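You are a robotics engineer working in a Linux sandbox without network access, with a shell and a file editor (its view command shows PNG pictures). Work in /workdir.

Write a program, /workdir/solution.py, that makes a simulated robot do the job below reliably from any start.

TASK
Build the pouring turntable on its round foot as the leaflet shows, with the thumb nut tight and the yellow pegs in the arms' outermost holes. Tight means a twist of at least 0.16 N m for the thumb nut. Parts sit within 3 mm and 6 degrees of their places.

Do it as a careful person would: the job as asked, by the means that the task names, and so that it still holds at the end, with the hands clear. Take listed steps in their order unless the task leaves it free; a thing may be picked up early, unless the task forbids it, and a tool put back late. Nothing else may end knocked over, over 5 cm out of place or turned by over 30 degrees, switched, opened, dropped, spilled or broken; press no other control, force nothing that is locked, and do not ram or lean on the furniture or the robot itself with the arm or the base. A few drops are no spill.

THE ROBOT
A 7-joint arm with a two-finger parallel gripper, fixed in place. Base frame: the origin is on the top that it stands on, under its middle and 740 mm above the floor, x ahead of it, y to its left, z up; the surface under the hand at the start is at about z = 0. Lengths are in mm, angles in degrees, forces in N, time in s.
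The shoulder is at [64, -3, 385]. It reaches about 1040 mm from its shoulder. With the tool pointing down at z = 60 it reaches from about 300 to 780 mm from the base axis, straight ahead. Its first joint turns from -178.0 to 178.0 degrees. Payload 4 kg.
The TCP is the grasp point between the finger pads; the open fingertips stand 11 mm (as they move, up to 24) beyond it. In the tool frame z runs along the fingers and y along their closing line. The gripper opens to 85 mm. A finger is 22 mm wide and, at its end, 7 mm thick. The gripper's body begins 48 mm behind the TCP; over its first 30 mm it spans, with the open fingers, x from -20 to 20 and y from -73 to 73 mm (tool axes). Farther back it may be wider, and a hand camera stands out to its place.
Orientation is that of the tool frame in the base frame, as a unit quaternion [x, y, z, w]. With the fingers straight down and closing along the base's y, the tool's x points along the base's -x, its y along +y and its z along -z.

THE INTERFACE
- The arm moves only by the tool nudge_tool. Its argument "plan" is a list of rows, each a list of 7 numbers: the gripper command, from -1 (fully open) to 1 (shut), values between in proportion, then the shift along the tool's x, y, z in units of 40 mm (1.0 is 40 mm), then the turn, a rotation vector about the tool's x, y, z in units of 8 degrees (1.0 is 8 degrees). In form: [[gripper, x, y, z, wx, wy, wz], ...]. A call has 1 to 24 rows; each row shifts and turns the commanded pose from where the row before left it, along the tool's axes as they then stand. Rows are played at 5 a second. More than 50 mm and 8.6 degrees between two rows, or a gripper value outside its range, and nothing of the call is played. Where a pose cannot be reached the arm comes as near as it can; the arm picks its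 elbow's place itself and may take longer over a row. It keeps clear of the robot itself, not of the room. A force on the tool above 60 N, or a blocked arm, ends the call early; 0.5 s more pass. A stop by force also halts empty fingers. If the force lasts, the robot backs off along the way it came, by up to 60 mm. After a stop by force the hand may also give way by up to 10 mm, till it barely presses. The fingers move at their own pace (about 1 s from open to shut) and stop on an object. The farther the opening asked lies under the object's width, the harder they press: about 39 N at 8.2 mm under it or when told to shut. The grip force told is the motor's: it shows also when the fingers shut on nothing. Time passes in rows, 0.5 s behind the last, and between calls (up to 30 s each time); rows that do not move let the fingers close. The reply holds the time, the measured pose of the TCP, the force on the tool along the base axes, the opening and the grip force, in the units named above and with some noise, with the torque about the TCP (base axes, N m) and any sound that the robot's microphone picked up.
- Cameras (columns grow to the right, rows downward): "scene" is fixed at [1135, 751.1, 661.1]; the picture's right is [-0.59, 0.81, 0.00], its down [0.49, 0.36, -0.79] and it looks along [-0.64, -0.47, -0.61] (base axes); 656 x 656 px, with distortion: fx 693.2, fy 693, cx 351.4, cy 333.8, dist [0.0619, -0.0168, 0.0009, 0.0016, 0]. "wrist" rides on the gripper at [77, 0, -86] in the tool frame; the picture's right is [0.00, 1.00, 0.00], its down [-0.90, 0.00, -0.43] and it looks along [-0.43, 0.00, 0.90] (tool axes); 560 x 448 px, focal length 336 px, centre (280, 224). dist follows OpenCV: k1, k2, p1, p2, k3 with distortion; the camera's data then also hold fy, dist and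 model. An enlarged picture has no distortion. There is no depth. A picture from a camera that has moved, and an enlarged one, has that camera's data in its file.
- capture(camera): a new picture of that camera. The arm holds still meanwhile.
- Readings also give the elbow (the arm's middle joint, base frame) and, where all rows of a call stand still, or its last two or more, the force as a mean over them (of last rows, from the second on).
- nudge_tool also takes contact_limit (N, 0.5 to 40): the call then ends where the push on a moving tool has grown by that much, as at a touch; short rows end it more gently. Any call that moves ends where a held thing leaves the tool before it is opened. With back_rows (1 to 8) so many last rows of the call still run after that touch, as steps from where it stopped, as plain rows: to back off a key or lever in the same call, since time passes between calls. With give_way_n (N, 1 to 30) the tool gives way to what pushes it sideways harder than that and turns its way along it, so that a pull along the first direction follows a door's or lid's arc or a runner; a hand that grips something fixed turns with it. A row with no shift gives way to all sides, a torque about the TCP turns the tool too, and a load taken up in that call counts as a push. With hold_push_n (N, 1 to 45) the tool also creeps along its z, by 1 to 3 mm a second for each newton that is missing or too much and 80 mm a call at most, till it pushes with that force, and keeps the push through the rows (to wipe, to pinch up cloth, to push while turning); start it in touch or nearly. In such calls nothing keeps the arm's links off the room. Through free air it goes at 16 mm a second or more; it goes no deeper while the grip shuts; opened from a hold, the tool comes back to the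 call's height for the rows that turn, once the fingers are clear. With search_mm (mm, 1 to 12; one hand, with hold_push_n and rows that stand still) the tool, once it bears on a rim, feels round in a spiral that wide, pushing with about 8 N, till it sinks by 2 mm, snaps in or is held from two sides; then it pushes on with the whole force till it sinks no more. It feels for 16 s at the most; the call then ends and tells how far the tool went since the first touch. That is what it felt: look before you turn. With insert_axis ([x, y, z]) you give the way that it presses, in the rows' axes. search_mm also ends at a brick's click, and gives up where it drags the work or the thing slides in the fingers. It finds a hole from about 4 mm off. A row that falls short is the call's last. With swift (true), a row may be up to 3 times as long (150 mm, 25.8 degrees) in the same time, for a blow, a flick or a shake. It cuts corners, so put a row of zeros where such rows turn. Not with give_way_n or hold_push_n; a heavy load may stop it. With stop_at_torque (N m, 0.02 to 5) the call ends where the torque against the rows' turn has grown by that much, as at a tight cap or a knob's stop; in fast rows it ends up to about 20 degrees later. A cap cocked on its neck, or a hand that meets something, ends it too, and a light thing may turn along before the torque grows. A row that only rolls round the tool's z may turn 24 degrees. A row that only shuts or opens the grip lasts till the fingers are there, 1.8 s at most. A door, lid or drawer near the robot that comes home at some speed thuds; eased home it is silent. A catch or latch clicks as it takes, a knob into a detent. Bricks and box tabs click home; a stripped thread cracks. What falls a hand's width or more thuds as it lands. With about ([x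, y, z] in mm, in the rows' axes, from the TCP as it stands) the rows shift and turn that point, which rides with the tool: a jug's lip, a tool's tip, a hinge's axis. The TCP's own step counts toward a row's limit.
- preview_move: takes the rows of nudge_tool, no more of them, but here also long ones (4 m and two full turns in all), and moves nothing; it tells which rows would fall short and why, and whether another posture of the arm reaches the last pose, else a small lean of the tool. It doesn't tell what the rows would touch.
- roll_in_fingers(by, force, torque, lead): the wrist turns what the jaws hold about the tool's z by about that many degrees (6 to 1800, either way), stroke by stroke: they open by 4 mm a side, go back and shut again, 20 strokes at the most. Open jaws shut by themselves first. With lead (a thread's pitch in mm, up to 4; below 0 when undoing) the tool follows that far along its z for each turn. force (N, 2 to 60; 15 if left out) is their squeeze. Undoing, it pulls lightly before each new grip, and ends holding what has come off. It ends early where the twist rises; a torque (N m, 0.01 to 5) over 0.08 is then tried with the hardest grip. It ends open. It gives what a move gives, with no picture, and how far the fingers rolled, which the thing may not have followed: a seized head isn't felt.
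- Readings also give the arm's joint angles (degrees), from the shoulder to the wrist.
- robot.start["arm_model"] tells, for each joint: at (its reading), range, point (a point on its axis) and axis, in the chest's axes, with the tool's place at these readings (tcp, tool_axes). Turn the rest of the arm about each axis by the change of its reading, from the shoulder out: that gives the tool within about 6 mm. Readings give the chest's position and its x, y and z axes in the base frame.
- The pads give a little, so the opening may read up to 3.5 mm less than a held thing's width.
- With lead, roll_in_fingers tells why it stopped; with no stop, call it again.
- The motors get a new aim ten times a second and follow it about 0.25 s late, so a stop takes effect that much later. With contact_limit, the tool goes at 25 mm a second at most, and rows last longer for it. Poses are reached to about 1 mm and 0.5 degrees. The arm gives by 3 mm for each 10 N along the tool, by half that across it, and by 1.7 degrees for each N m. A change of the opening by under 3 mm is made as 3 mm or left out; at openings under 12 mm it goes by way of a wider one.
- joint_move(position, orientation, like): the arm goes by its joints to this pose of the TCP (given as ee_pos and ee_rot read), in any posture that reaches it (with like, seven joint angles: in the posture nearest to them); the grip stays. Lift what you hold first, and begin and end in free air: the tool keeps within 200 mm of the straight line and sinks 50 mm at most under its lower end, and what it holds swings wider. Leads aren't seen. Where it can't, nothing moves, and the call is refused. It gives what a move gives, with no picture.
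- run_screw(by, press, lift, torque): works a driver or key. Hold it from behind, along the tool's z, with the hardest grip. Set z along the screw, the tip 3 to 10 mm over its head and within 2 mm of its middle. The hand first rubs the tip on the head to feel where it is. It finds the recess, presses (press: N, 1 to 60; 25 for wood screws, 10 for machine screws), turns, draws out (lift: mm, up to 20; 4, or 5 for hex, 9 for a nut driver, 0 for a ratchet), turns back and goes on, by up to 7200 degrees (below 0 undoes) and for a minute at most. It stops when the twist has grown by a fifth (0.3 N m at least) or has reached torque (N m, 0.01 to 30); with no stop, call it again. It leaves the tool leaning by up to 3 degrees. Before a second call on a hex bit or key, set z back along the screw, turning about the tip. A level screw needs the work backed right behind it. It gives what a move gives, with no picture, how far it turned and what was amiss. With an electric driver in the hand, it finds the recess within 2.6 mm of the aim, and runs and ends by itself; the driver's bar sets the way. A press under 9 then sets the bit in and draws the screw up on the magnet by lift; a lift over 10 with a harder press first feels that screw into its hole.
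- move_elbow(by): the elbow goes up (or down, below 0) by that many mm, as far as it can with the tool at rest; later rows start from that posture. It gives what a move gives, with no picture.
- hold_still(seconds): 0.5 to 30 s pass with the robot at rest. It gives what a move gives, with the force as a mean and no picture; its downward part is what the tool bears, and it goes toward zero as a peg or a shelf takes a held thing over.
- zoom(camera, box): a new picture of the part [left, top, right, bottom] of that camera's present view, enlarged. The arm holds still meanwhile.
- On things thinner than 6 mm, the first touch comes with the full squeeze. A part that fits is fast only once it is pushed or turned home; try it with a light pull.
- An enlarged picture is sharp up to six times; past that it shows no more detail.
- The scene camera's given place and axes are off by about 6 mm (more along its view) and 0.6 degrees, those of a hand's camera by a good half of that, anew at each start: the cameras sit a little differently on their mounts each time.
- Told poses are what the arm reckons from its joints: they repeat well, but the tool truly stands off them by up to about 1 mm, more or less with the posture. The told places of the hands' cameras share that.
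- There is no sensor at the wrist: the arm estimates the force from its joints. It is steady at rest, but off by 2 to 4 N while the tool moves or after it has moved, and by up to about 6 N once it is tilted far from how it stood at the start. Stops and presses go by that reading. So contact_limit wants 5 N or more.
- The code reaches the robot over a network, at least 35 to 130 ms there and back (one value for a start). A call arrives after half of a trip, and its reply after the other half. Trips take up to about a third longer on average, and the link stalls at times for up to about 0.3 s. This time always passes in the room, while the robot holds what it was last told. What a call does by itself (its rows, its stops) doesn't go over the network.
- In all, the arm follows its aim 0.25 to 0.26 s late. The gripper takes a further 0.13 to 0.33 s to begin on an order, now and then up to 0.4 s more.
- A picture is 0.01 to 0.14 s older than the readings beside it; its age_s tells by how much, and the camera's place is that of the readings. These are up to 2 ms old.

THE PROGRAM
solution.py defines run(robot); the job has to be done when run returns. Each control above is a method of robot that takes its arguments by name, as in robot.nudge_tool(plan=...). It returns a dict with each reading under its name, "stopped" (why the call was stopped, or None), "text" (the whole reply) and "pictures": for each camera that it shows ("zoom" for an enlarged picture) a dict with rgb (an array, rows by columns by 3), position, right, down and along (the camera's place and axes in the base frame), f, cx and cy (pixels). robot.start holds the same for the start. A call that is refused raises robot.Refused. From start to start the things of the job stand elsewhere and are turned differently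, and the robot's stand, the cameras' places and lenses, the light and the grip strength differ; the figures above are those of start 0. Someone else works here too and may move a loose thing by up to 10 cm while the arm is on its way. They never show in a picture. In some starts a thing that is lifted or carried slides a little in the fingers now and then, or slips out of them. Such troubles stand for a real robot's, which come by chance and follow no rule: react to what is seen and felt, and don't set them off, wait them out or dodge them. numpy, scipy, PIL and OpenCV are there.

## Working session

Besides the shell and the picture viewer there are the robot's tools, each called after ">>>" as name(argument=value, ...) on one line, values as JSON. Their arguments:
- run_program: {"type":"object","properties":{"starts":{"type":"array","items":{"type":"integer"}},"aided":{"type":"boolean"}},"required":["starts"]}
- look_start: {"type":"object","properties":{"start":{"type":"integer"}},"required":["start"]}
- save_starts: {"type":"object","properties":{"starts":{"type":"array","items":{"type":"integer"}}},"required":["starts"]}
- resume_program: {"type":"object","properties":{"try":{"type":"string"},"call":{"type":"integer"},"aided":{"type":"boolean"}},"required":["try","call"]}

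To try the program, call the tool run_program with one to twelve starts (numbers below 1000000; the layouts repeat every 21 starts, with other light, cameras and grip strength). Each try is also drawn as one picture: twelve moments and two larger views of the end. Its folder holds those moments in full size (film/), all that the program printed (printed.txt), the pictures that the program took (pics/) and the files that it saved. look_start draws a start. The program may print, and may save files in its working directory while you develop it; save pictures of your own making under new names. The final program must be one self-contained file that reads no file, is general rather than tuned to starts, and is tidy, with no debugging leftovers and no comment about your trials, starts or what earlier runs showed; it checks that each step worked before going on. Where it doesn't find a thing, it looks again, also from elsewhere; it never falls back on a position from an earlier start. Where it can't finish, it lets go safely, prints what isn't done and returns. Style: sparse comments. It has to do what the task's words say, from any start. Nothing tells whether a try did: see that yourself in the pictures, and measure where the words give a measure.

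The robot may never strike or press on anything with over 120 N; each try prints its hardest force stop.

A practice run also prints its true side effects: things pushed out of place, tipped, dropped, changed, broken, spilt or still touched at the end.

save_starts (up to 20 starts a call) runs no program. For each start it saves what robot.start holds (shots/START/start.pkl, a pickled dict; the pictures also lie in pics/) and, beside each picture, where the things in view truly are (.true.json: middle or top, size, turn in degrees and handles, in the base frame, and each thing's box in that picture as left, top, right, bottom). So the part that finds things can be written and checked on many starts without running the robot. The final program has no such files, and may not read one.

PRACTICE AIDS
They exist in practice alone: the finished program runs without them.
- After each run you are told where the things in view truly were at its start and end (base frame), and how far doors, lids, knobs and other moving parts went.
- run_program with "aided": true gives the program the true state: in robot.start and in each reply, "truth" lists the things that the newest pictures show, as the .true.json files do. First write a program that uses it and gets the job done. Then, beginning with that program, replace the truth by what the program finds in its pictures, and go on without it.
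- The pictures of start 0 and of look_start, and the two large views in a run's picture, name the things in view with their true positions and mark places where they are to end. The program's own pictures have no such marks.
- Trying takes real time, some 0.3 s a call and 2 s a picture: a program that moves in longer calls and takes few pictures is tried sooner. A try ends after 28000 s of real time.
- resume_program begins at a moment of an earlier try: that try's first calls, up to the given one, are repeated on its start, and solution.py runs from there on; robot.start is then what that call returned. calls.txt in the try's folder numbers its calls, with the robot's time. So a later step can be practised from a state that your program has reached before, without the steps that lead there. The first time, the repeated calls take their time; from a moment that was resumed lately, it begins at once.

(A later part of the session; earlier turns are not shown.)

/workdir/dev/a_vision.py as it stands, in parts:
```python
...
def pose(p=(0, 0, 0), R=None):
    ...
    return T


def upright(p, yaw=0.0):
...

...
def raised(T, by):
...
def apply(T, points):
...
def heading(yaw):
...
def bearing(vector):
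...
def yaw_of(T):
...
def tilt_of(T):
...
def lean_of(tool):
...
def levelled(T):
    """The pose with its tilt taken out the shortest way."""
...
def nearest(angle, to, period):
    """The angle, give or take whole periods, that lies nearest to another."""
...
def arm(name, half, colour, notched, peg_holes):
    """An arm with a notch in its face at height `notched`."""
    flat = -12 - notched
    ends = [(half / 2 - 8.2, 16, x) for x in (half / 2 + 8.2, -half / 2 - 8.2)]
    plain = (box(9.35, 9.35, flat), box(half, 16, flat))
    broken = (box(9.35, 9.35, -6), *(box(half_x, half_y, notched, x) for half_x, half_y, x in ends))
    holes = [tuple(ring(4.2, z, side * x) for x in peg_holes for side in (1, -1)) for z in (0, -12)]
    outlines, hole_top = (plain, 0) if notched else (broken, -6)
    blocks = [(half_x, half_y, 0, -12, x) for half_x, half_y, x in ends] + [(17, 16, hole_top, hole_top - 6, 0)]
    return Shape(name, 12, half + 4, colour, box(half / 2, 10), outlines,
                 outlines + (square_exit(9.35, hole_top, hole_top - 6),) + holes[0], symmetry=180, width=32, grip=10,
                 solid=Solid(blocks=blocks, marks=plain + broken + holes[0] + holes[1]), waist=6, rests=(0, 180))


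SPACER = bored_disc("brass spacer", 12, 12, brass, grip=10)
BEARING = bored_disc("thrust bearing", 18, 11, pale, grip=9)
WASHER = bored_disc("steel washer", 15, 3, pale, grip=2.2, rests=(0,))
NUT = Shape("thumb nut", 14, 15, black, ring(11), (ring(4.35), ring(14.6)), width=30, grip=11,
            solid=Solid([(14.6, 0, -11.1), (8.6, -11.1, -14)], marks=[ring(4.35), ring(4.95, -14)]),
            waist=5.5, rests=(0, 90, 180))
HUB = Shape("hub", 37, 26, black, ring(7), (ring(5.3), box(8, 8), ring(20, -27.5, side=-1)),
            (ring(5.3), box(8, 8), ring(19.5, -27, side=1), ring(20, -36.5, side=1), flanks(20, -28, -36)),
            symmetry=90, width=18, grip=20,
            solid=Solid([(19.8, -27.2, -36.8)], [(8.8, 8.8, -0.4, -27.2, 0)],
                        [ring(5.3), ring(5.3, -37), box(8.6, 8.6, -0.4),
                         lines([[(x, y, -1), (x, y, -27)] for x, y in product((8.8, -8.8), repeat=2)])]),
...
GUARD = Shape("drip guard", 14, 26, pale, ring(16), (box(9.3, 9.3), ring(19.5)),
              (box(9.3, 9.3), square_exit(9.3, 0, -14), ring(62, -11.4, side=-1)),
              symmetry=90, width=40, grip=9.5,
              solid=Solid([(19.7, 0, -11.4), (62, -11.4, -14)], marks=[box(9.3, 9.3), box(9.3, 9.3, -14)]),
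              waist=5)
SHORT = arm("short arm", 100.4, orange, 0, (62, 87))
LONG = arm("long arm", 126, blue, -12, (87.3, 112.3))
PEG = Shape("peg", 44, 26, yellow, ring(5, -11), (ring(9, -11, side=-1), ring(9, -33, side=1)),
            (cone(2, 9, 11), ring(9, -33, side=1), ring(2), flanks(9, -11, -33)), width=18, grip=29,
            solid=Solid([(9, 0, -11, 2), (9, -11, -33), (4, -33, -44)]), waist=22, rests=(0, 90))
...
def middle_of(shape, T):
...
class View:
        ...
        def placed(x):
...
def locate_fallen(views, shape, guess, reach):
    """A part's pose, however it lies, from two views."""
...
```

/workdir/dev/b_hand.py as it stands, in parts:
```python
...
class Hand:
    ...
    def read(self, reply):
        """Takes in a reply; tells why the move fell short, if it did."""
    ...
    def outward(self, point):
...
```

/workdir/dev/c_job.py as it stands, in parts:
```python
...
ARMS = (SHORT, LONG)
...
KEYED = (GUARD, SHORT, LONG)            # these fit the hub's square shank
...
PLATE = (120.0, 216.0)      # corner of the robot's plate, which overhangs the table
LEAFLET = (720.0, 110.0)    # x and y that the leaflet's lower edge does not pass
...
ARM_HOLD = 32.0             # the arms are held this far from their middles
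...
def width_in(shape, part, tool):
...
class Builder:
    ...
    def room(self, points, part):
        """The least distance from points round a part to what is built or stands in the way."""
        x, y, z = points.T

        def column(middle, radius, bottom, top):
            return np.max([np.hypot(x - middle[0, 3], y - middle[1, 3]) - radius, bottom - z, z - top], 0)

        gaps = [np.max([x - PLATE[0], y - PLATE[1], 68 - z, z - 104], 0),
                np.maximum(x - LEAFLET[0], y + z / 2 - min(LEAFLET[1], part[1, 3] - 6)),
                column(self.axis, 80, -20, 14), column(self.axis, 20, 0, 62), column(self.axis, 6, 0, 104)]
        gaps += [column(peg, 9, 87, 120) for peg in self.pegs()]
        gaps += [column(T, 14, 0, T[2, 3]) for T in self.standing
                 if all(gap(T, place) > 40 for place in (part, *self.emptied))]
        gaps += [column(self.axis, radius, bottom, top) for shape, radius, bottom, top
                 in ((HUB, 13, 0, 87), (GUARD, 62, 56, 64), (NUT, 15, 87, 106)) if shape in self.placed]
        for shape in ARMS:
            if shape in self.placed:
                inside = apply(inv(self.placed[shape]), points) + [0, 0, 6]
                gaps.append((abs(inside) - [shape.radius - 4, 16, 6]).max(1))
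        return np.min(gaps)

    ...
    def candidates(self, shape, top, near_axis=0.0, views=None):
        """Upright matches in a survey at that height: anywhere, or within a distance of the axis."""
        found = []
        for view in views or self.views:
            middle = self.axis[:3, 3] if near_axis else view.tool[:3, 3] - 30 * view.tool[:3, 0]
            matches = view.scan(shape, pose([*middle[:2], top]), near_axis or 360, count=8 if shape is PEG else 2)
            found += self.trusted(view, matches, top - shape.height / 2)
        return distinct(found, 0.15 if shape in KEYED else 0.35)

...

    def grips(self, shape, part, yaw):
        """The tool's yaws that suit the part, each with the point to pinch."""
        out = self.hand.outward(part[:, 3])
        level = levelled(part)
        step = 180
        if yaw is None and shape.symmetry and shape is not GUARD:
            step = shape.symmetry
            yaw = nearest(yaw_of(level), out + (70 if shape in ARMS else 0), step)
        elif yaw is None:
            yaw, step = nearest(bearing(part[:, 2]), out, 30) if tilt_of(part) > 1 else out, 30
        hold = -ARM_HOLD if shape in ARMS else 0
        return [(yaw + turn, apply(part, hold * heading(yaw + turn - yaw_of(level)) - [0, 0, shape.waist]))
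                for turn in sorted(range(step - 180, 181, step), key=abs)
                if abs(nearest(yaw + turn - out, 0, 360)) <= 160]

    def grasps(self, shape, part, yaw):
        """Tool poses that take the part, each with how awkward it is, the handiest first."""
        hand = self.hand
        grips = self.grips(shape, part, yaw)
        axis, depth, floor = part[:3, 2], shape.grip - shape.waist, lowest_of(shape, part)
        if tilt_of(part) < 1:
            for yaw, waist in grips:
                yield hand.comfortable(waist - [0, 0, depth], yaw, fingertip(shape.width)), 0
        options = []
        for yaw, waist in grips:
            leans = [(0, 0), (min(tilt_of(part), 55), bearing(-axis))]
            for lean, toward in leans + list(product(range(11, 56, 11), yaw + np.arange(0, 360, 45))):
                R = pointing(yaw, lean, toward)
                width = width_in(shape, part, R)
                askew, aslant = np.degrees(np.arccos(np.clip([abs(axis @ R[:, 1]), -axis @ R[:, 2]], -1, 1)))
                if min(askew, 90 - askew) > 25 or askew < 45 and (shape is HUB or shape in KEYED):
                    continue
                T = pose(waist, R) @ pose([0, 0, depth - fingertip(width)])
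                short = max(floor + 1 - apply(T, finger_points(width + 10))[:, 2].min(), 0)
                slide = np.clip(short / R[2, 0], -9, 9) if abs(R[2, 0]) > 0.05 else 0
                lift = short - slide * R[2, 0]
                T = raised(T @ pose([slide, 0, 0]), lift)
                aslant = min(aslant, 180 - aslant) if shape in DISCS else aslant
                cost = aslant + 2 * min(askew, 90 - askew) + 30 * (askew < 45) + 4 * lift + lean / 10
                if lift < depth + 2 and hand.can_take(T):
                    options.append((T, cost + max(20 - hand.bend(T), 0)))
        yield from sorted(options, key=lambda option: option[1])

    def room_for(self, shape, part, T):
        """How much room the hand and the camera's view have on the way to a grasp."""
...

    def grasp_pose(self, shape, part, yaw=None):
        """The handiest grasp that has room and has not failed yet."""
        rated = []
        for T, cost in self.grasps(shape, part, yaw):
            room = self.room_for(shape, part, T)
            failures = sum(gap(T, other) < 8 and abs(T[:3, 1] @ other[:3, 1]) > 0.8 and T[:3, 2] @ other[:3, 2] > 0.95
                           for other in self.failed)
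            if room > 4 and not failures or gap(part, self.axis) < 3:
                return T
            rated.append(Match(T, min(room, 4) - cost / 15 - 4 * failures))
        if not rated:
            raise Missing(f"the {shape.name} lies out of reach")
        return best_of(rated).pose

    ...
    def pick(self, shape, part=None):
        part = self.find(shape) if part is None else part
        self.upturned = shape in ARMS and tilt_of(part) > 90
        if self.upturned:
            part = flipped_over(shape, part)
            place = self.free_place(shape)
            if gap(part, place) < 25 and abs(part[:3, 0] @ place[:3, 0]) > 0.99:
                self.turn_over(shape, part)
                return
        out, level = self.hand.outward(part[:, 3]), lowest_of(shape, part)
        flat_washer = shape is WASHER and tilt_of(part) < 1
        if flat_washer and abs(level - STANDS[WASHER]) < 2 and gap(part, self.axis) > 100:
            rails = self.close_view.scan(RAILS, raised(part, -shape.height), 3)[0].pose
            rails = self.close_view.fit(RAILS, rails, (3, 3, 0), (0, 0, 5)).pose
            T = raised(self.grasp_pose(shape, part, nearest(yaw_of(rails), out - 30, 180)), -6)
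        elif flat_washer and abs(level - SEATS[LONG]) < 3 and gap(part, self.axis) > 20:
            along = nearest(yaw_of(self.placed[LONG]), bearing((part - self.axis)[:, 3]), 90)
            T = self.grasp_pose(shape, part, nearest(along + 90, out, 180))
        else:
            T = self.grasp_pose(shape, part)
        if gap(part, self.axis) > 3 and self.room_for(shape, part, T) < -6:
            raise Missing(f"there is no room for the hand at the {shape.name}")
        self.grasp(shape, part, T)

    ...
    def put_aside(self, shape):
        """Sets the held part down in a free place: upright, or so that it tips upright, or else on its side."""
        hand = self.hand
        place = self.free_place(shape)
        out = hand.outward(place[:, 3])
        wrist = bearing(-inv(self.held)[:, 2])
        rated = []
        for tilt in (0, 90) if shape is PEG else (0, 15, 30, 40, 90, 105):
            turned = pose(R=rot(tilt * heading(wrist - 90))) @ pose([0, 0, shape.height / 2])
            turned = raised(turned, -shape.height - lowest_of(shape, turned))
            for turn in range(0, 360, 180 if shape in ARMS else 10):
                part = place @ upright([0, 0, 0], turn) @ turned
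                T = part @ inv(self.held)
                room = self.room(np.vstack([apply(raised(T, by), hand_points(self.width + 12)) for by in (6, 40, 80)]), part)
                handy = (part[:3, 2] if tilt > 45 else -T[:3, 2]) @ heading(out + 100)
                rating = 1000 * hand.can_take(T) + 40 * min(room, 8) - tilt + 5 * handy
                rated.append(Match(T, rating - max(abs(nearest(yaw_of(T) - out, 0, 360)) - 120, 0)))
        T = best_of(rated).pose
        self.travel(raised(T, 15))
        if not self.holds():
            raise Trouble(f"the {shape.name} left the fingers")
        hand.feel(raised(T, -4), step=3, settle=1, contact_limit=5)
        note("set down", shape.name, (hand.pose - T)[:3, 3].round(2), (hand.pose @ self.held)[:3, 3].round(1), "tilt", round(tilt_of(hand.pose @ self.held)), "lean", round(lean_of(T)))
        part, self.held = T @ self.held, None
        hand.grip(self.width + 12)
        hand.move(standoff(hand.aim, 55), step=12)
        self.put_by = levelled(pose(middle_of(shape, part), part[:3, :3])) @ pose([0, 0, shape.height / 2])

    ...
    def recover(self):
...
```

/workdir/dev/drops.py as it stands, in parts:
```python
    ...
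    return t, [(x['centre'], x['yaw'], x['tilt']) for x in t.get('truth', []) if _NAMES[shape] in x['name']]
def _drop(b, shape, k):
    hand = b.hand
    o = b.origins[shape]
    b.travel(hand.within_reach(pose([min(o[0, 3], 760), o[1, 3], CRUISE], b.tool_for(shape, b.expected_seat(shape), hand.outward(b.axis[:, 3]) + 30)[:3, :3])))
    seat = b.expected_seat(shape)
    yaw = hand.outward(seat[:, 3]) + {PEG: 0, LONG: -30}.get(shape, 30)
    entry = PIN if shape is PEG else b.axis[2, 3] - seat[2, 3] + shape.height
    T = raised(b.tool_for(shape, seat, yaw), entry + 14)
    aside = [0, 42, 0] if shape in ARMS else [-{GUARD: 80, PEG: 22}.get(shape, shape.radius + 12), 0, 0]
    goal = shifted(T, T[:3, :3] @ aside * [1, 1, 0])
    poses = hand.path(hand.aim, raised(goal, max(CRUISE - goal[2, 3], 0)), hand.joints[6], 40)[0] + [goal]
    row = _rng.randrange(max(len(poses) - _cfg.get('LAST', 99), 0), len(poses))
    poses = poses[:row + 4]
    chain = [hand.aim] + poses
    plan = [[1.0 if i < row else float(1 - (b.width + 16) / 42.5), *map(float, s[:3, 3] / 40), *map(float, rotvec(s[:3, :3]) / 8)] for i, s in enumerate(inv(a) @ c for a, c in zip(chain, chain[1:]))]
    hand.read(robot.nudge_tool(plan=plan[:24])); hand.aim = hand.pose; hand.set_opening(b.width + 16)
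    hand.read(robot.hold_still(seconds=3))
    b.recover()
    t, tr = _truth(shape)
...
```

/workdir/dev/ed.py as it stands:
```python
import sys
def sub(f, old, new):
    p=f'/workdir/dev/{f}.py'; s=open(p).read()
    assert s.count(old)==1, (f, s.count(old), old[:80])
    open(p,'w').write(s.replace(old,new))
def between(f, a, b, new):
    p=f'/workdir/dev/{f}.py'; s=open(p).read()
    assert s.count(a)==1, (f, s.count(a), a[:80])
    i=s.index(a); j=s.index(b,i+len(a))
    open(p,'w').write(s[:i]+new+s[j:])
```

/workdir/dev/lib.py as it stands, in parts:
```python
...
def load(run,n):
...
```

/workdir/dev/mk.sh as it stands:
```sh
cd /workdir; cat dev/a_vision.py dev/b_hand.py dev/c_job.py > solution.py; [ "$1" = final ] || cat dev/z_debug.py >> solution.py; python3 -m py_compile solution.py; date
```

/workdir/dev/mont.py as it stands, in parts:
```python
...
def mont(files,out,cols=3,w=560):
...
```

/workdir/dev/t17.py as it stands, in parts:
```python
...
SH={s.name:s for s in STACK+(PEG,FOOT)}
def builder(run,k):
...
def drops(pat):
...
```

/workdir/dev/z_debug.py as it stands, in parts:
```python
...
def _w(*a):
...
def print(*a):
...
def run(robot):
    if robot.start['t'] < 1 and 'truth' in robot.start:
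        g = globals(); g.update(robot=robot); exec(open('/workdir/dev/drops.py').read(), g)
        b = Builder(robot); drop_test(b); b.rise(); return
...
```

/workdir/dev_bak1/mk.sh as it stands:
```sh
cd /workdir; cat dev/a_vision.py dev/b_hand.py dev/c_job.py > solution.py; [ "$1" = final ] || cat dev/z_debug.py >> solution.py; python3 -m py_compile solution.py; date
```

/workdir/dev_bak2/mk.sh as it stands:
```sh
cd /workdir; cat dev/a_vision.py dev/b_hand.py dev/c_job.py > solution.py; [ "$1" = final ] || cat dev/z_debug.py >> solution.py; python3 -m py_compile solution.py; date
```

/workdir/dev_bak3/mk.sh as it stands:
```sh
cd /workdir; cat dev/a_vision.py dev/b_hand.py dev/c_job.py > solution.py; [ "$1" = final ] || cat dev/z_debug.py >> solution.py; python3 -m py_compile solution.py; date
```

```bash
cd /workdir; for s in 6 9 11; do echo == $s; grep -E '^\* (DROP|RESULT|fallen|flat|any|set down|laid)|PRINT|^\* picked (long|short|hub)' runs/025_start$s/log.txt | cut -c1-230 | head -48; done; echo == 8;  grep -E '^\* (DROP|RESULT|fallen|flat|any|set down|laid)|PRINT|^\* picked steel' runs/025_start8/log.txt | cut -c1-200 | head -24
```

```text
== 6
* picked hub 18.0 [-0.04  0.12 -0.05] lean 5.0 bend 9.4 part [262.9 239.3  45.9] room 75.3 held lean 5
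* picked short arm 32.9 [ 0.63 -0.23  1.08] lean 8.5 bend 63.6 part [782.3 283.4  20.9] room 10.0 held lean 8
* picked long arm 32.4 [ 0.04 -0.59 -0.1 ] lean 5.5 bend 67.0 part [764.9 282.6  21. ] room 1.8 held lean 5
* DROP long arm 0 row 4 of 8 from [533. 242. 172.] axis [467. 261.] truth [([522.0, 137.0, 6.0], -165.0, 0)] next v 42 t 216.2
* flat [([522.0, 141.0, 21.0], 0.68), ([529.0, 195.0, 99.0], 0.63), ([562.0, 203.0, 99.0], 0.34), ([552.0, 154.0, 21.0], 0.29)]
* fallen long arm v [45, 46] middle [521.6 136.9   6.4] tilt 0 toward -122 low 0.3 score 0.96 [0.97 0.96]
* picked long arm 32.4 [-0.02  0.66  0.62] lean 11.0 bend 8.1 part [521.9 137.1  12. ] room -5.6 held lean 11
* RESULT long arm 0 True t 261.6
* DROP long arm 1 row 8 of 9 from [433. 229. 146.] axis [467. 261.] truth [([537.0, 121.0, 6.0], 163.0, 0)] next v 49 t 274.2
* flat [([536.0, 125.0, 21.0], 0.67), ([542.0, 182.0, 99.0], 0.59), ([574.0, 171.0, 99.0], 0.36), ([503.0, 140.0, 21.0], 0.28)]
* fallen long arm v [52, 53] middle [535.9 121.5   6.6] tilt 1 toward -122 low 0.1 score 0.97 [0.99 0.94]
* picked long arm 0.0 [1.79 1.81 4.11] lean 22.0 bend 60.8 part [536. 121.  12.] room 0.7 held lean 22
PRINT long arm: the fingers missed the long arm
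* fallen long arm v [56, 57] middle [533.4 108.8   6.5] tilt 1 toward -112 low 0.1 score 1.0 [0.99 1.  ]
PRINT long arm: there is no room for the hand at the long arm
* flat [([532.0, 113.0, 21.0], 0.66), ([539.0, 172.0, 99.0], 0.6), ([570.0, 165.0, 99.0], 0.36), ([611.0, 98.0, 21.0], 0.21)]
* fallen long arm v [63, 64] middle [533.4 108.9   6.5] tilt 1 toward -118 low 0.0 score 0.98 [0.99 0.97]
PRINT long arm: there is no room for the hand at the long arm
* flat [([532.0, 113.0, 21.0], 0.67), ([539.0, 172.0, 99.0], 0.6), ([570.0, 165.0, 99.0], 0.35), ([612.0, 98.0, 21.0], 0.2)]
* fallen long arm v [70, 71] middle [533.5 108.7   6.6] tilt 1 toward -118 low 0.1 score 0.96 [0.99 0.93]
PRINT long arm: there is no room for the hand at the long arm
* RESULT long arm 1 False t 413.0
== 9
PRINT brass spacer: the spindle is not where it was
* picked hub 17.9 [-0.06  0.04 -0.13] lean 9.5 bend 9.5 part [210.7 234.3  45.9] room 17.5 held lean 9
* picked short arm 32.3 [-0.41 -0.55 -0.07] lean 5.0 bend 67.0 part [749.1 315.   20.9] room 15.4 held lean 5
* DROP short arm 0 row 6 of 7 from [526. 178. 144.] axis [499. 222.] truth [([536.0, 206.0, 69.0], -111.0, 5)] next v 39 t 183.0
* flat [([537.0, 209.0, 76.0], 0.8), ([534.0, 179.0, 21.0], 0.64), ([523.0, 179.0, 76.0], 0.42), ([519.0, 144.0, 21.0], 0.37)]
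* fallen short arm v [42, 43] middle [536.2 206.9  67.9] tilt 5 toward -52 low 56.2 score 0.88 [0.95 0.82]
* picked short arm 33.3 [ 0.09 -0.17 -0.7 ] lean 22.0 bend 72.0 part [536.6 206.5  73.9] room 6.3 held lean 21
* RESULT short arm 0 True t 232.1
* DROP short arm 1 row 1 of 4 from [558. 198. 170.] axis [499. 222.] truth [([584.0, 211.0, 16.0], -99.0, 18)] next v 45 t 241.4
* flat [([584.0, 211.0, 21.0], 0.78), ([579.0, 179.0, 21.0], 0.35)]
* fallen short arm v [48, 49] middle [583.2 211.5  14.9] tilt 18 toward -18 low 0.1 score 0.82 [0.83 0.81]
PRINT short arm: the hand did not get there (out of reach)
* fallen short arm v [51, 52] middle [583.2 211.2  15.1] tilt 18 toward -18 low 0.3 score 0.85 [0.89 0.8 ]
* picked short arm 32.3 [0.31 0.39 0.12] lean 33.0 bend 65.3 part [585.  210.6  20.8] room 3.2 held lean 21
* RESULT short arm 1 True t 323.6
* DROP short arm 2 row 3 of 7 from [624. 239. 175.] axis [499. 222.] truth [([595.0, 261.0, 11.0], -90.0, 18)] next v 54 t 334.1
* flat [([594.0, 264.0, 21.0], 0.83), ([597.0, 232.0, 21.0], 0.41)]
* fallen short arm v [57, 58] middle [594.4 261.5  10. ] tilt 18 toward 179 low -1.0 score 0.92 [0.95 0.9 ]
* picked short arm 33.3 [0.95 0.59 1.45] lean 11.0 bend 40.6 part [592.6 261.5  15.8] room 2.6 held lean 12
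* RESULT short arm 2 True t 380.0
* DROP short arm 3 row 5 of 8 from [556. 197. 175.] axis [499. 222.] truth [([587.0, 205.0, 16.0], 97.0, 90)] next v 60 t 395.1
* flat [([599.0, 188.0, 21.0], 0.15)]
* fallen short arm v [63, 64] middle [586.2 204.5   9.4] tilt 32 toward 13 low -7.9 score 0.19 [0.39 0.29]
* flat [([601.0, 212.0, 21.0], 0.17)]
* fallen short arm v [69, 70] middle [590.5 207.3   3.2] tilt 30 toward -173 low -10.0 score 0.14 [0.4  0.51]
* flat [([584.0, 209.0, 21.0], 0.18), ([599.0, 208.0, 21.0], 0.17), ([548.0, 222.0, 76.0], 0.17)]
* fallen short arm v [75, 76] middle [588.6 211.   12.1] tilt 3 toward -102 low 1.7 score 0.12 [0.27 0.48]
* fallen short arm v [78, 79] middle [574.3 212.5  44.4] tilt 160 toward -97 low 4.7 score 0.03 [0.22 0.18]
* flat [([591.0, 190.0, 21.0], 0.19), ([597.0, 204.0, 21.0], 0.17), ([586.0, 222.0, 21.0], 0.16)]
* fallen short arm v [84, 85] middle [592.6 200.7  19.1] tilt 148 toward -179 low 0.8 score 0.1 [0.26 0.39]
PRINT short arm: the short arm was not found
* flat [([598.0, 205.0, 21.0], 0.16)]
* fallen short arm v [91, 92] middle [594.  206.6  20.4] tilt 11 toward -75 low -5.2 score 0.1 [0.3  0.38]
* flat [([601.0, 212.0, 21.0], 0.16)]
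* flat [([598.0, 209.0, 21.0], 0.19), ([548.0, 224.0, 76.0], 0.17)]
* fallen short arm v [100, 101] middle [571.6 222.6  47.8] tilt 148 toward -179 low 30.1 score 0.04 [0.32 0.13]
* flat [([592.0, 190.0, 21.0], 0.18), ([587.0, 222.0, 21.0], 0.16), ([599.0, 204.0, 21.0], 0.15)]
* fallen short arm v [106, 107] middle [588.4 204.7  13.8] tilt 32 toward 9 low -0.4 score 0.18 [0.34 0.35]
* fallen short arm v [109, 110] middle [592.6 188.   20.5] tilt 42 toward 178 low 1.0 score 0.11 [0.26 0.22]
PRINT short arm: the short arm was not found
* flat [([599.0, 204.0, 21.0], 0.16)]
* fallen short arm v [116, 117] middle [590.5 198.8  19.8] tilt 156 toward 7 low 7.6 score 0.09 [0.29 0.43]
* flat [([601.0, 212.0, 21.0], 0.15)]
* flat [([598.0, 211.0, 21.0], 0.19), ([583.0, 209.0, 21.0], 0.18), ([546.0, 239.0, 76.0], 0.17)]
* fallen short arm v [125, 126] middle [587.5 204.8  11.9] tilt 27 toward 1 low -3.6 score 0.07 [0.28 0.25]
* fallen short arm v [128, 129] middle [571.8 225.2  50.4] tilt 139 toward 176 low 30.8 score 0.04 [0.26 0.18]
* flat [([592.0, 190.0, 21.0], 0.19), ([599.0, 204.0, 21.0], 0.16), ([584.0, 222.0, 21.0], 0.16)]
* fallen short arm v [134, 135] middle [588.2 204.8  11.2] tilt 47 toward 8 low -5.6 score 0.2 [0.29 0.38]
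== 11
* picked hub 18.0 [-0.04 -0.   -0.19] lean 7.0 bend 9.3 part [219.6 249.2  45.9] room 50.2 held lean 7
* DROP hub 0 row 2 of 6 from [327. 214. 175.] axis [405. 224.] truth [([137.0, 93.0, 18.0], -55.0, 0)] next v 22 t 104.8
* flat [([140.0, 102.0, 46.0], 0.51), ([98.0, 270.0, 46.0], 0.43)]
* any [([140.0, 102.0, 28.0], 0.51), ([380.0, 202.0, 13.0], 0.42), ([139.0, 96.0, 13.0], 0.41), ([134.0, 111.0, 13.0], 0.29), ([124.0, 95.0, 13.0], 0.27), ([132.0, 78.0, 13.0], 0.25)]
PRINT hub: there is no room for the hand at the hub
* flat [([139.0, 102.0, 46.0], 0.51), ([99.0, 269.0, 46.0], 0.45)]
* any [([139.0, 102.0, 28.0], 0.51), ([379.0, 202.0, 13.0], 0.41), ([139.0, 96.0, 13.0], 0.4), ([133.0, 111.0, 13.0], 0.3), ([132.0, 79.0, 13.0], 0.25), ([430.0, 197.0, 13.0], 0.24)]
PRINT hub: there is no room for the hand at the hub
* flat [([139.0, 102.0, 46.0], 0.5), ([98.0, 270.0, 46.0], 0.42)]
* any [([139.0, 102.0, 28.0], 0.5), ([380.0, 202.0, 13.0], 0.42), ([139.0, 96.0, 13.0], 0.41), ([124.0, 94.0, 13.0], 0.28), ([140.0, 111.0, 13.0], 0.28), ([132.0, 78.0, 13.0], 0.26)]
PRINT hub: there is no room for the hand at the hub
* RESULT hub 0 False t 250.9
== 8
PRINT brass spacer: the hand did not get there (stopped in row 13: the held thing left the tool; the commanded pose is now the measured one)
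* flat [([636.0, 292.0, 21.0], 0.65), ([329.0, 106.0, 21.0], 0.63), ([625.0, 229.0, 21.0], 0.61), ([145.0, 424.0, 21.0], 0.46)]
* any [([329.0, 106.0, 15.0], 0.63), ([328.0, 105.0, 13.0], 0.58), ([564.0, -49.0, 13.0], 0.33), ([829.0, 375.0, 13.0], 0.21), ([217.0, 334.0, 13.0], 0.18), ([363.0, 0.0, 13.0], 0.17)]
PRINT thrust bearing: the thrust bearing is not where it was seen
* fallen thrust bearing v [20, 21] middle [247.1 313.3  12.3] tilt 89 toward -97 low -5.4 score 0.04 [0.13 0.13]
* flat [([234.0, 426.0, 20.0], 0.98), ([145.0, 423.0, 20.0], 0.7)]
* picked steel washer 30.1 [-0.14  0.55  0.56] lean 0.0 bend 18.2 part [143.9 421.5  20. ] room 139.8 held lean 0
* DROP steel washer 0 row 9 of 11 from [411. 167. 175.] axis [426. 190.] truth [([418.0, 157.0, 88.0], 148.0, 0)] next v 60 t 308.1
* flat [([59.0, 416.0, 20.0], 0.36)]
* any [([399.0, 228.0, 74.0], 0.35), ([529.0, 123.0, 97.0], 0.35), ([489.0, 275.0, 97.0], 0.34), ([449.0, 274.0, 13.0], 0.31), ([524.0, 167.0, 13.0], 0.31), ([459.0, 213.0, 97.0], 0.31)]
* fallen steel washer v [63, 64] middle [412.7 244.8  73.5] tilt 29 toward -16 low 65.2 score 0.21 [0.29 0.18]
* fallen steel washer v [66, 67] middle [530.6 142.9 119. ] tilt 42 toward -120 low 108.3 score 0.15 [0.27 0.41]
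* fallen steel washer v [69, 70] middle [506.4 232.4 117.5] tilt 41 toward -7 low 106.8 score 0.09 [0.32 0.2 ]
* flat [([418.0, 158.0, 90.0], 0.77), ([362.0, 121.0, 20.0], 0.74), ([399.0, 146.0, 67.0], 0.6), ([418.0, 133.0, 67.0], 0.53)]
PRINT steel washer: the fingers met something beside the steel washer
PRINT steel washer: the fingers met something beside the steel washer
* picked steel washer 0.0 [-0.02 -0.34  2.39] lean 44.0 bend 80.8 part [417.9 157.2  93.3] room -0.5 held lean 44
PRINT steel washer: the fingers missed the steel washer
* flat [([59.0, 416.0, 20.0], 0.35)]
* any [([397.0, 218.0, 74.0], np.float64(0.35)), ([476.0, 199.0, 74.0], np.float64(0.34)), ([529.0, 123.0, 97.0], np.float64(0.33)), ([447.0, 274.0, 13.0], np.float64(0.32)), ([450.0, 201.0, 13.0], np
* fallen steel washer v [83, 84] middle [390.2 220.2  62.1] tilt 48 toward -111 low 50.3 score 0.2 [0.19 0.31]
* fallen steel washer v [86, 87] middle [466.7 210.3  62.8] tilt 24 toward 63 low 55.6 score 0.23 [0.18 0.32]
* fallen steel washer v [89, 90] middle [505.5 113.2  86.4] tilt 50 toward 150 low 74.3 score 0.19 [0.34 0.3 ]
* flat [([417.0, 156.0, 90.0], 0.8), ([361.0, 119.0, 20.0], 0.76), ([398.0, 144.0, 67.0], 0.62), ([417.0, 131.0, 67.0], 0.52)]
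```

```bash
cd /workdir; python3 - <<'E'
import glob
from PIL import Image
import numpy as np
from dev.mont import mont
ims=[]
for s in (6,8,9,11):
    f=sorted(glob.glob(f'runs/025_start{s}/film/*.png'))[-1]
    ims.append(np.array(Image.open(f).convert('RGB'))[60:520,80:600])
mont(ims,'dev/m.png',2,700)
E
```

```text
(no output)
```

View /workdir/dev/m.png

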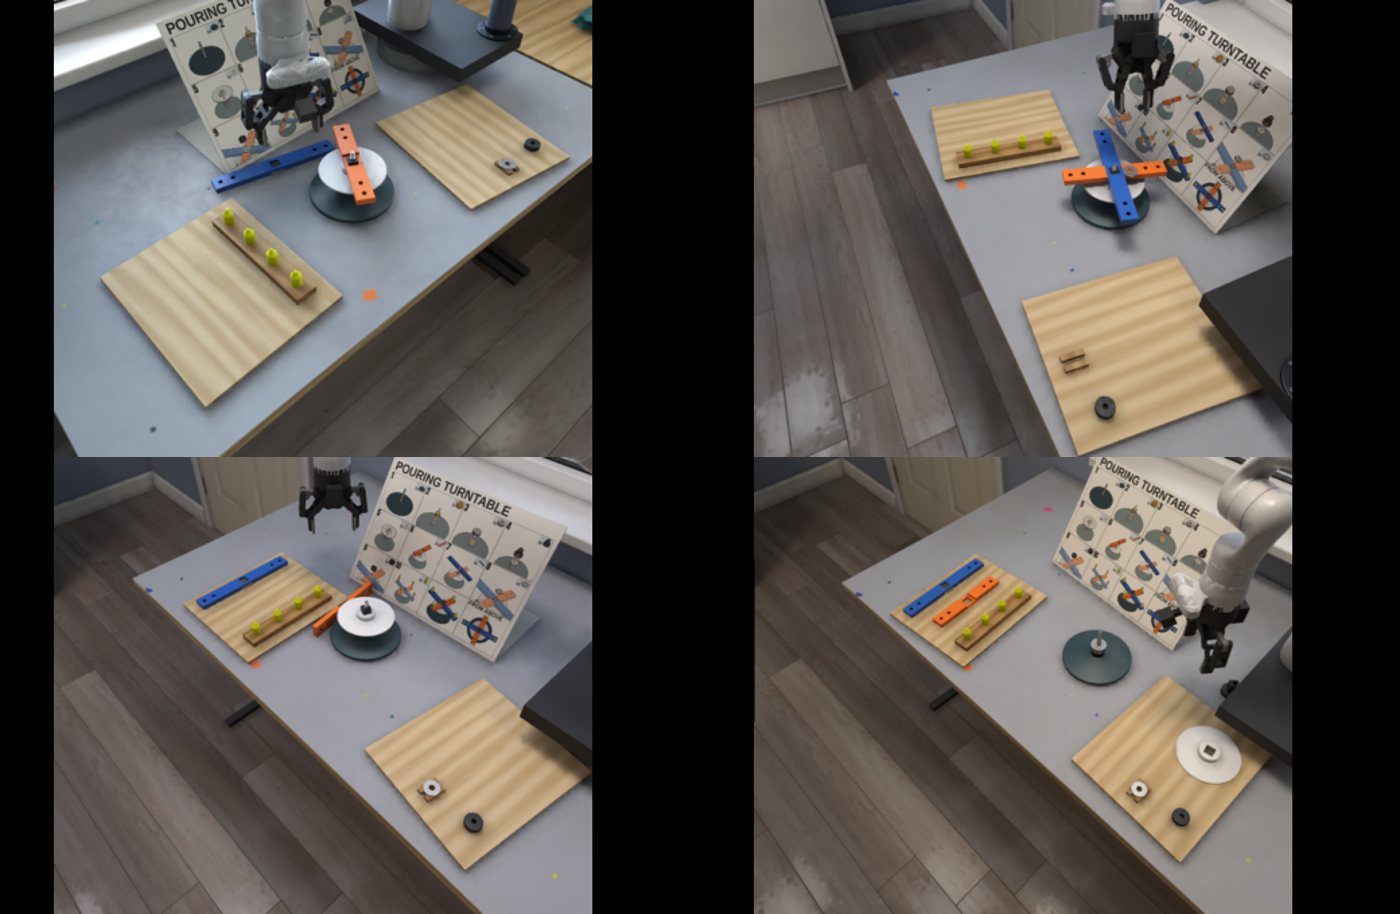

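```bash
cd /workdir; cat > /tmp/e5.py <<'E'
exec(open('/workdir/dev/ed.py').read())
sub('a_vision',"waist=6, rests=(0, 180))","waist=6,\n                 rests=(0, 90, 180, 270))")
sub('c_job','''        gaps = [np.max([x - PLATE[0], y - PLATE[1], 68 - z, z - 104], 0),
                np.maximum(x - LEAFLET[0], y + z / 2 - min(LEAFLET[1], part[1, 3] - 6)),
''','''        leaflet = np.maximum(x - LEAFLET[0], y + z / 2 - min(LEAFLET[1], part[1, 3] - 6))
        gaps = [np.max([x - PLATE[0], y - PLATE[1], 68 - z, z - 104], 0), np.maximum(leaflet, leaflet / 6),
''')
between('c_job','    def grips(self','    def grasps','''    def grips(self, shape, part, yaws):
        """The tool's yaws that suit the part, each with the point to pinch."""
        out = self.hand.outward(part[:, 3])
        level = yaw_of(levelled(part))
        if not yaws:
            step = 30 if shape is GUARD else shape.symmetry or 30
            start = level if step > 30 else bearing(part[:, 2]) if tilt_of(part) > 1 else out
            start = nearest(start, out + (70 if shape in ARMS else 0), step)
            yaws = [start + turn for turn in sorted(range(step - 180, 181, step), key=abs)]
        hold = -ARM_HOLD if shape in ARMS else 0
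        return [(yaw, apply(part, hold * heading(yaw - level) - [0, 0, shape.waist]))
                for yaw in yaws if abs(nearest(yaw - out, 0, 360)) <= 160]

''')
sub('c_job','''    def grasps(self, shape, part, yaw):''','''    def grasps(self, shape, part, yaws):''')
sub('c_job','''        grips = self.grips(shape, part, yaw)
''','''        grips = self.grips(shape, part, yaws)
''')
sub('c_job','''                if min(askew, 90 - askew) > 25 or askew < 45 and (shape is HUB or shape in KEYED):
                    continue
''','''                by_rim = 90 - askew < min(40 * shape.grip / shape.width, 25)
                if not by_rim and (askew > 25 or shape in (HUB, GUARD)):
                    continue
''')
sub('c_job','''    def grasp_pose(self, shape, part, yaw=None):''','''    def grasp_pose(self, shape, part, yaws=()):''')
sub('c_job','''        for T, cost in self.grasps(shape, part, yaw):''','''        for T, cost in self.grasps(shape, part, yaws):''')
sub('c_job','''            T = raised(self.grasp_pose(shape, part, nearest(yaw_of(rails), out - 30, 180)), -6)
''','''            yaw = nearest(yaw_of(rails), out - 30, 180)
            T = raised(self.grasp_pose(shape, part, (yaw, yaw + 180)), -6)
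''')
sub('c_job','''            T = self.grasp_pose(shape, part, nearest(along + 90, out, 180))
''','''            yaw = nearest(along + 90, out, 180)
            T = self.grasp_pose(shape, part, [yaw + turn for turn in (0, 180, 45, -45, 135, -135)])
''')
sub('c_job','''        self.upturned = shape in ARMS and tilt_of(part) > 90
''','''        self.upturned = shape in ARMS and tilt_of(part) > 135
''')
sub('c_job','''(0, 15, 30, 40, 90, 105):''','''(0, 15, 30, 60) if shape in ARMS else (0, 15, 30, 40, 90, 105):''')
sub('c_job','''0.15 if shape in KEYED else 0.35''','''0.12 if shape in KEYED else 0.35''')
E
python3 /tmp/e5.py && sh dev/mk.sh; cat > dev/t24.py <<'E'
exec(open('/workdir/dev/t17.py').read().split('if __name__')[0])
run='025_start9'
for f in sorted(glob.glob(f'runs/{run}/f*.pkl'))[4:12]:
    name,guess,ns=pickle.load(open(f,'rb')); t=time.time()
    m=locate_fallen([load(run,n) for n in ns],SH[name],guess,25)
    print(ns,name,guess[:3,3].round(),round(yaw_of(guess)),'->',middle_of(SH[name],m.pose),round(tilt_of(m.pose)),round(yaw_of(m.pose)),round(m.score,2),round(time.time()-t,1))
    if m.score>.6: P=m.pose
b=builder(run,4); b.axis=pose([499,222,104]); b.failed=[]; b.upturned=False
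T=b.grasp_pose(SHORT,P); print(T[:3,3],lean_of(T),yaw_of(T),b.room_for(SHORT,P,T),width_in(SHORT,P,T))
b=builder('025_start8',6); b.failed=[]
P=pose([418,157,90]); out=b.hand.outward(P[:,3]); along = nearest(yaw_of(b.placed[LONG]), bearing((P - b.axis)[:, 3]), 90); yaw = nearest(along + 90, out, 180)
T=b.grasp_pose(WASHER,P,[yaw + turn for turn in (0, 180, 45, -45, 135, -135)]); print(yaw,T[:3,3],lean_of(T),yaw_of(T),b.room_for(WASHER,P,T))
b=builder('025_start6',5); b.failed=[]
for P in (upright([533,109,12],167),upright([536,121,12],163),upright([522,137,12],-165)):
    T=b.grasp_pose(LONG,P); print(T[:3,3],lean_of(T),yaw_of(T),b.room_for(LONG,P,T))
E
python3 dev/t24.py
```

```text
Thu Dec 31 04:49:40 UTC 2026
[63, 64] short arm [599. 188.  21.] -85 -> [586.78 204.61  15.18] 91 -83 0.93 6.2
[69, 70] short arm [601. 212.  21.] -87 -> [586.97 204.8   15.96] 91 -83 0.77 6.6
[75, 76] short arm [584. 209.  21.] -85 -> [588.65 205.72  12.98] 89 -84 0.41 6.8
[78, 79] short arm [548. 222.  76.] -85 -> [574.68 215.69  56.7 ] 94 -84 0.06 7.1
[84, 85] short arm [586. 222.  21.] -85 -> [586.72 204.68  16.99] 95 -82 0.29 6.9
[91, 92] short arm [598. 205.  21.] -82 -> [586.91 205.06  15.52] 91 -83 0.78 6.9
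[100, 101] short arm [548. 224.  76.] -85 -> [580.44 253.53  70.09] 88 -83 0.07 7.0
[106, 107] short arm [592. 190.  21.] -82 -> [586.52 204.91  14.93] 89 -83 0.69 6.4
[596.59 168.49  33.92] 21.99999999999997 95.17081100466575 5.05700328440831 12
-18.19074189794904 [418.   157.   111.52] 0.0 26.80925810205096 4.929726204382678
[501.82 116.2   25.56] 0.0 -13.00000000000002 -4.112538668735091
[505.4  130.36  25.56] 0.0 -17.000000000000025 -2.9275803287776228
[494.7  129.68  25.2 ] 10.999999999999943 14.999999999999998 -2.417706366167844
```

```bash
cd /workdir; rm -f dev/cnt/*; python3 - <<'E'
s=open('dev/drops.py').read()
s=s.replace("            _drop(b, shape, k)\n","            try: _drop(b, shape, k)\n            except Trouble: b.recover(); _w('* DROP true slip')\n")
open('dev/drops.py','w').write(s)
E
cat > dev/drops_cfg.py <<'E'
def choose(rng, b):
    import os
    n = len([d for d in os.listdir('/workdir/dev/cnt')]); open(f'/workdir/dev/cnt/{os.getpid()}_{n}', 'w')
    sets = [{SHORT: 5}, {HUB: 5}, {SHORT: 2, LONG: 4}, {LONG: 5}, {WASHER: 4, NUT: 3}, {SPACER: 4, BEARING: 4}, {WASHER: 2, NUT: 4}, {PEG: 6}]
    return dict(sets[n % len(sets)])
E
```

```text
(no output)
```

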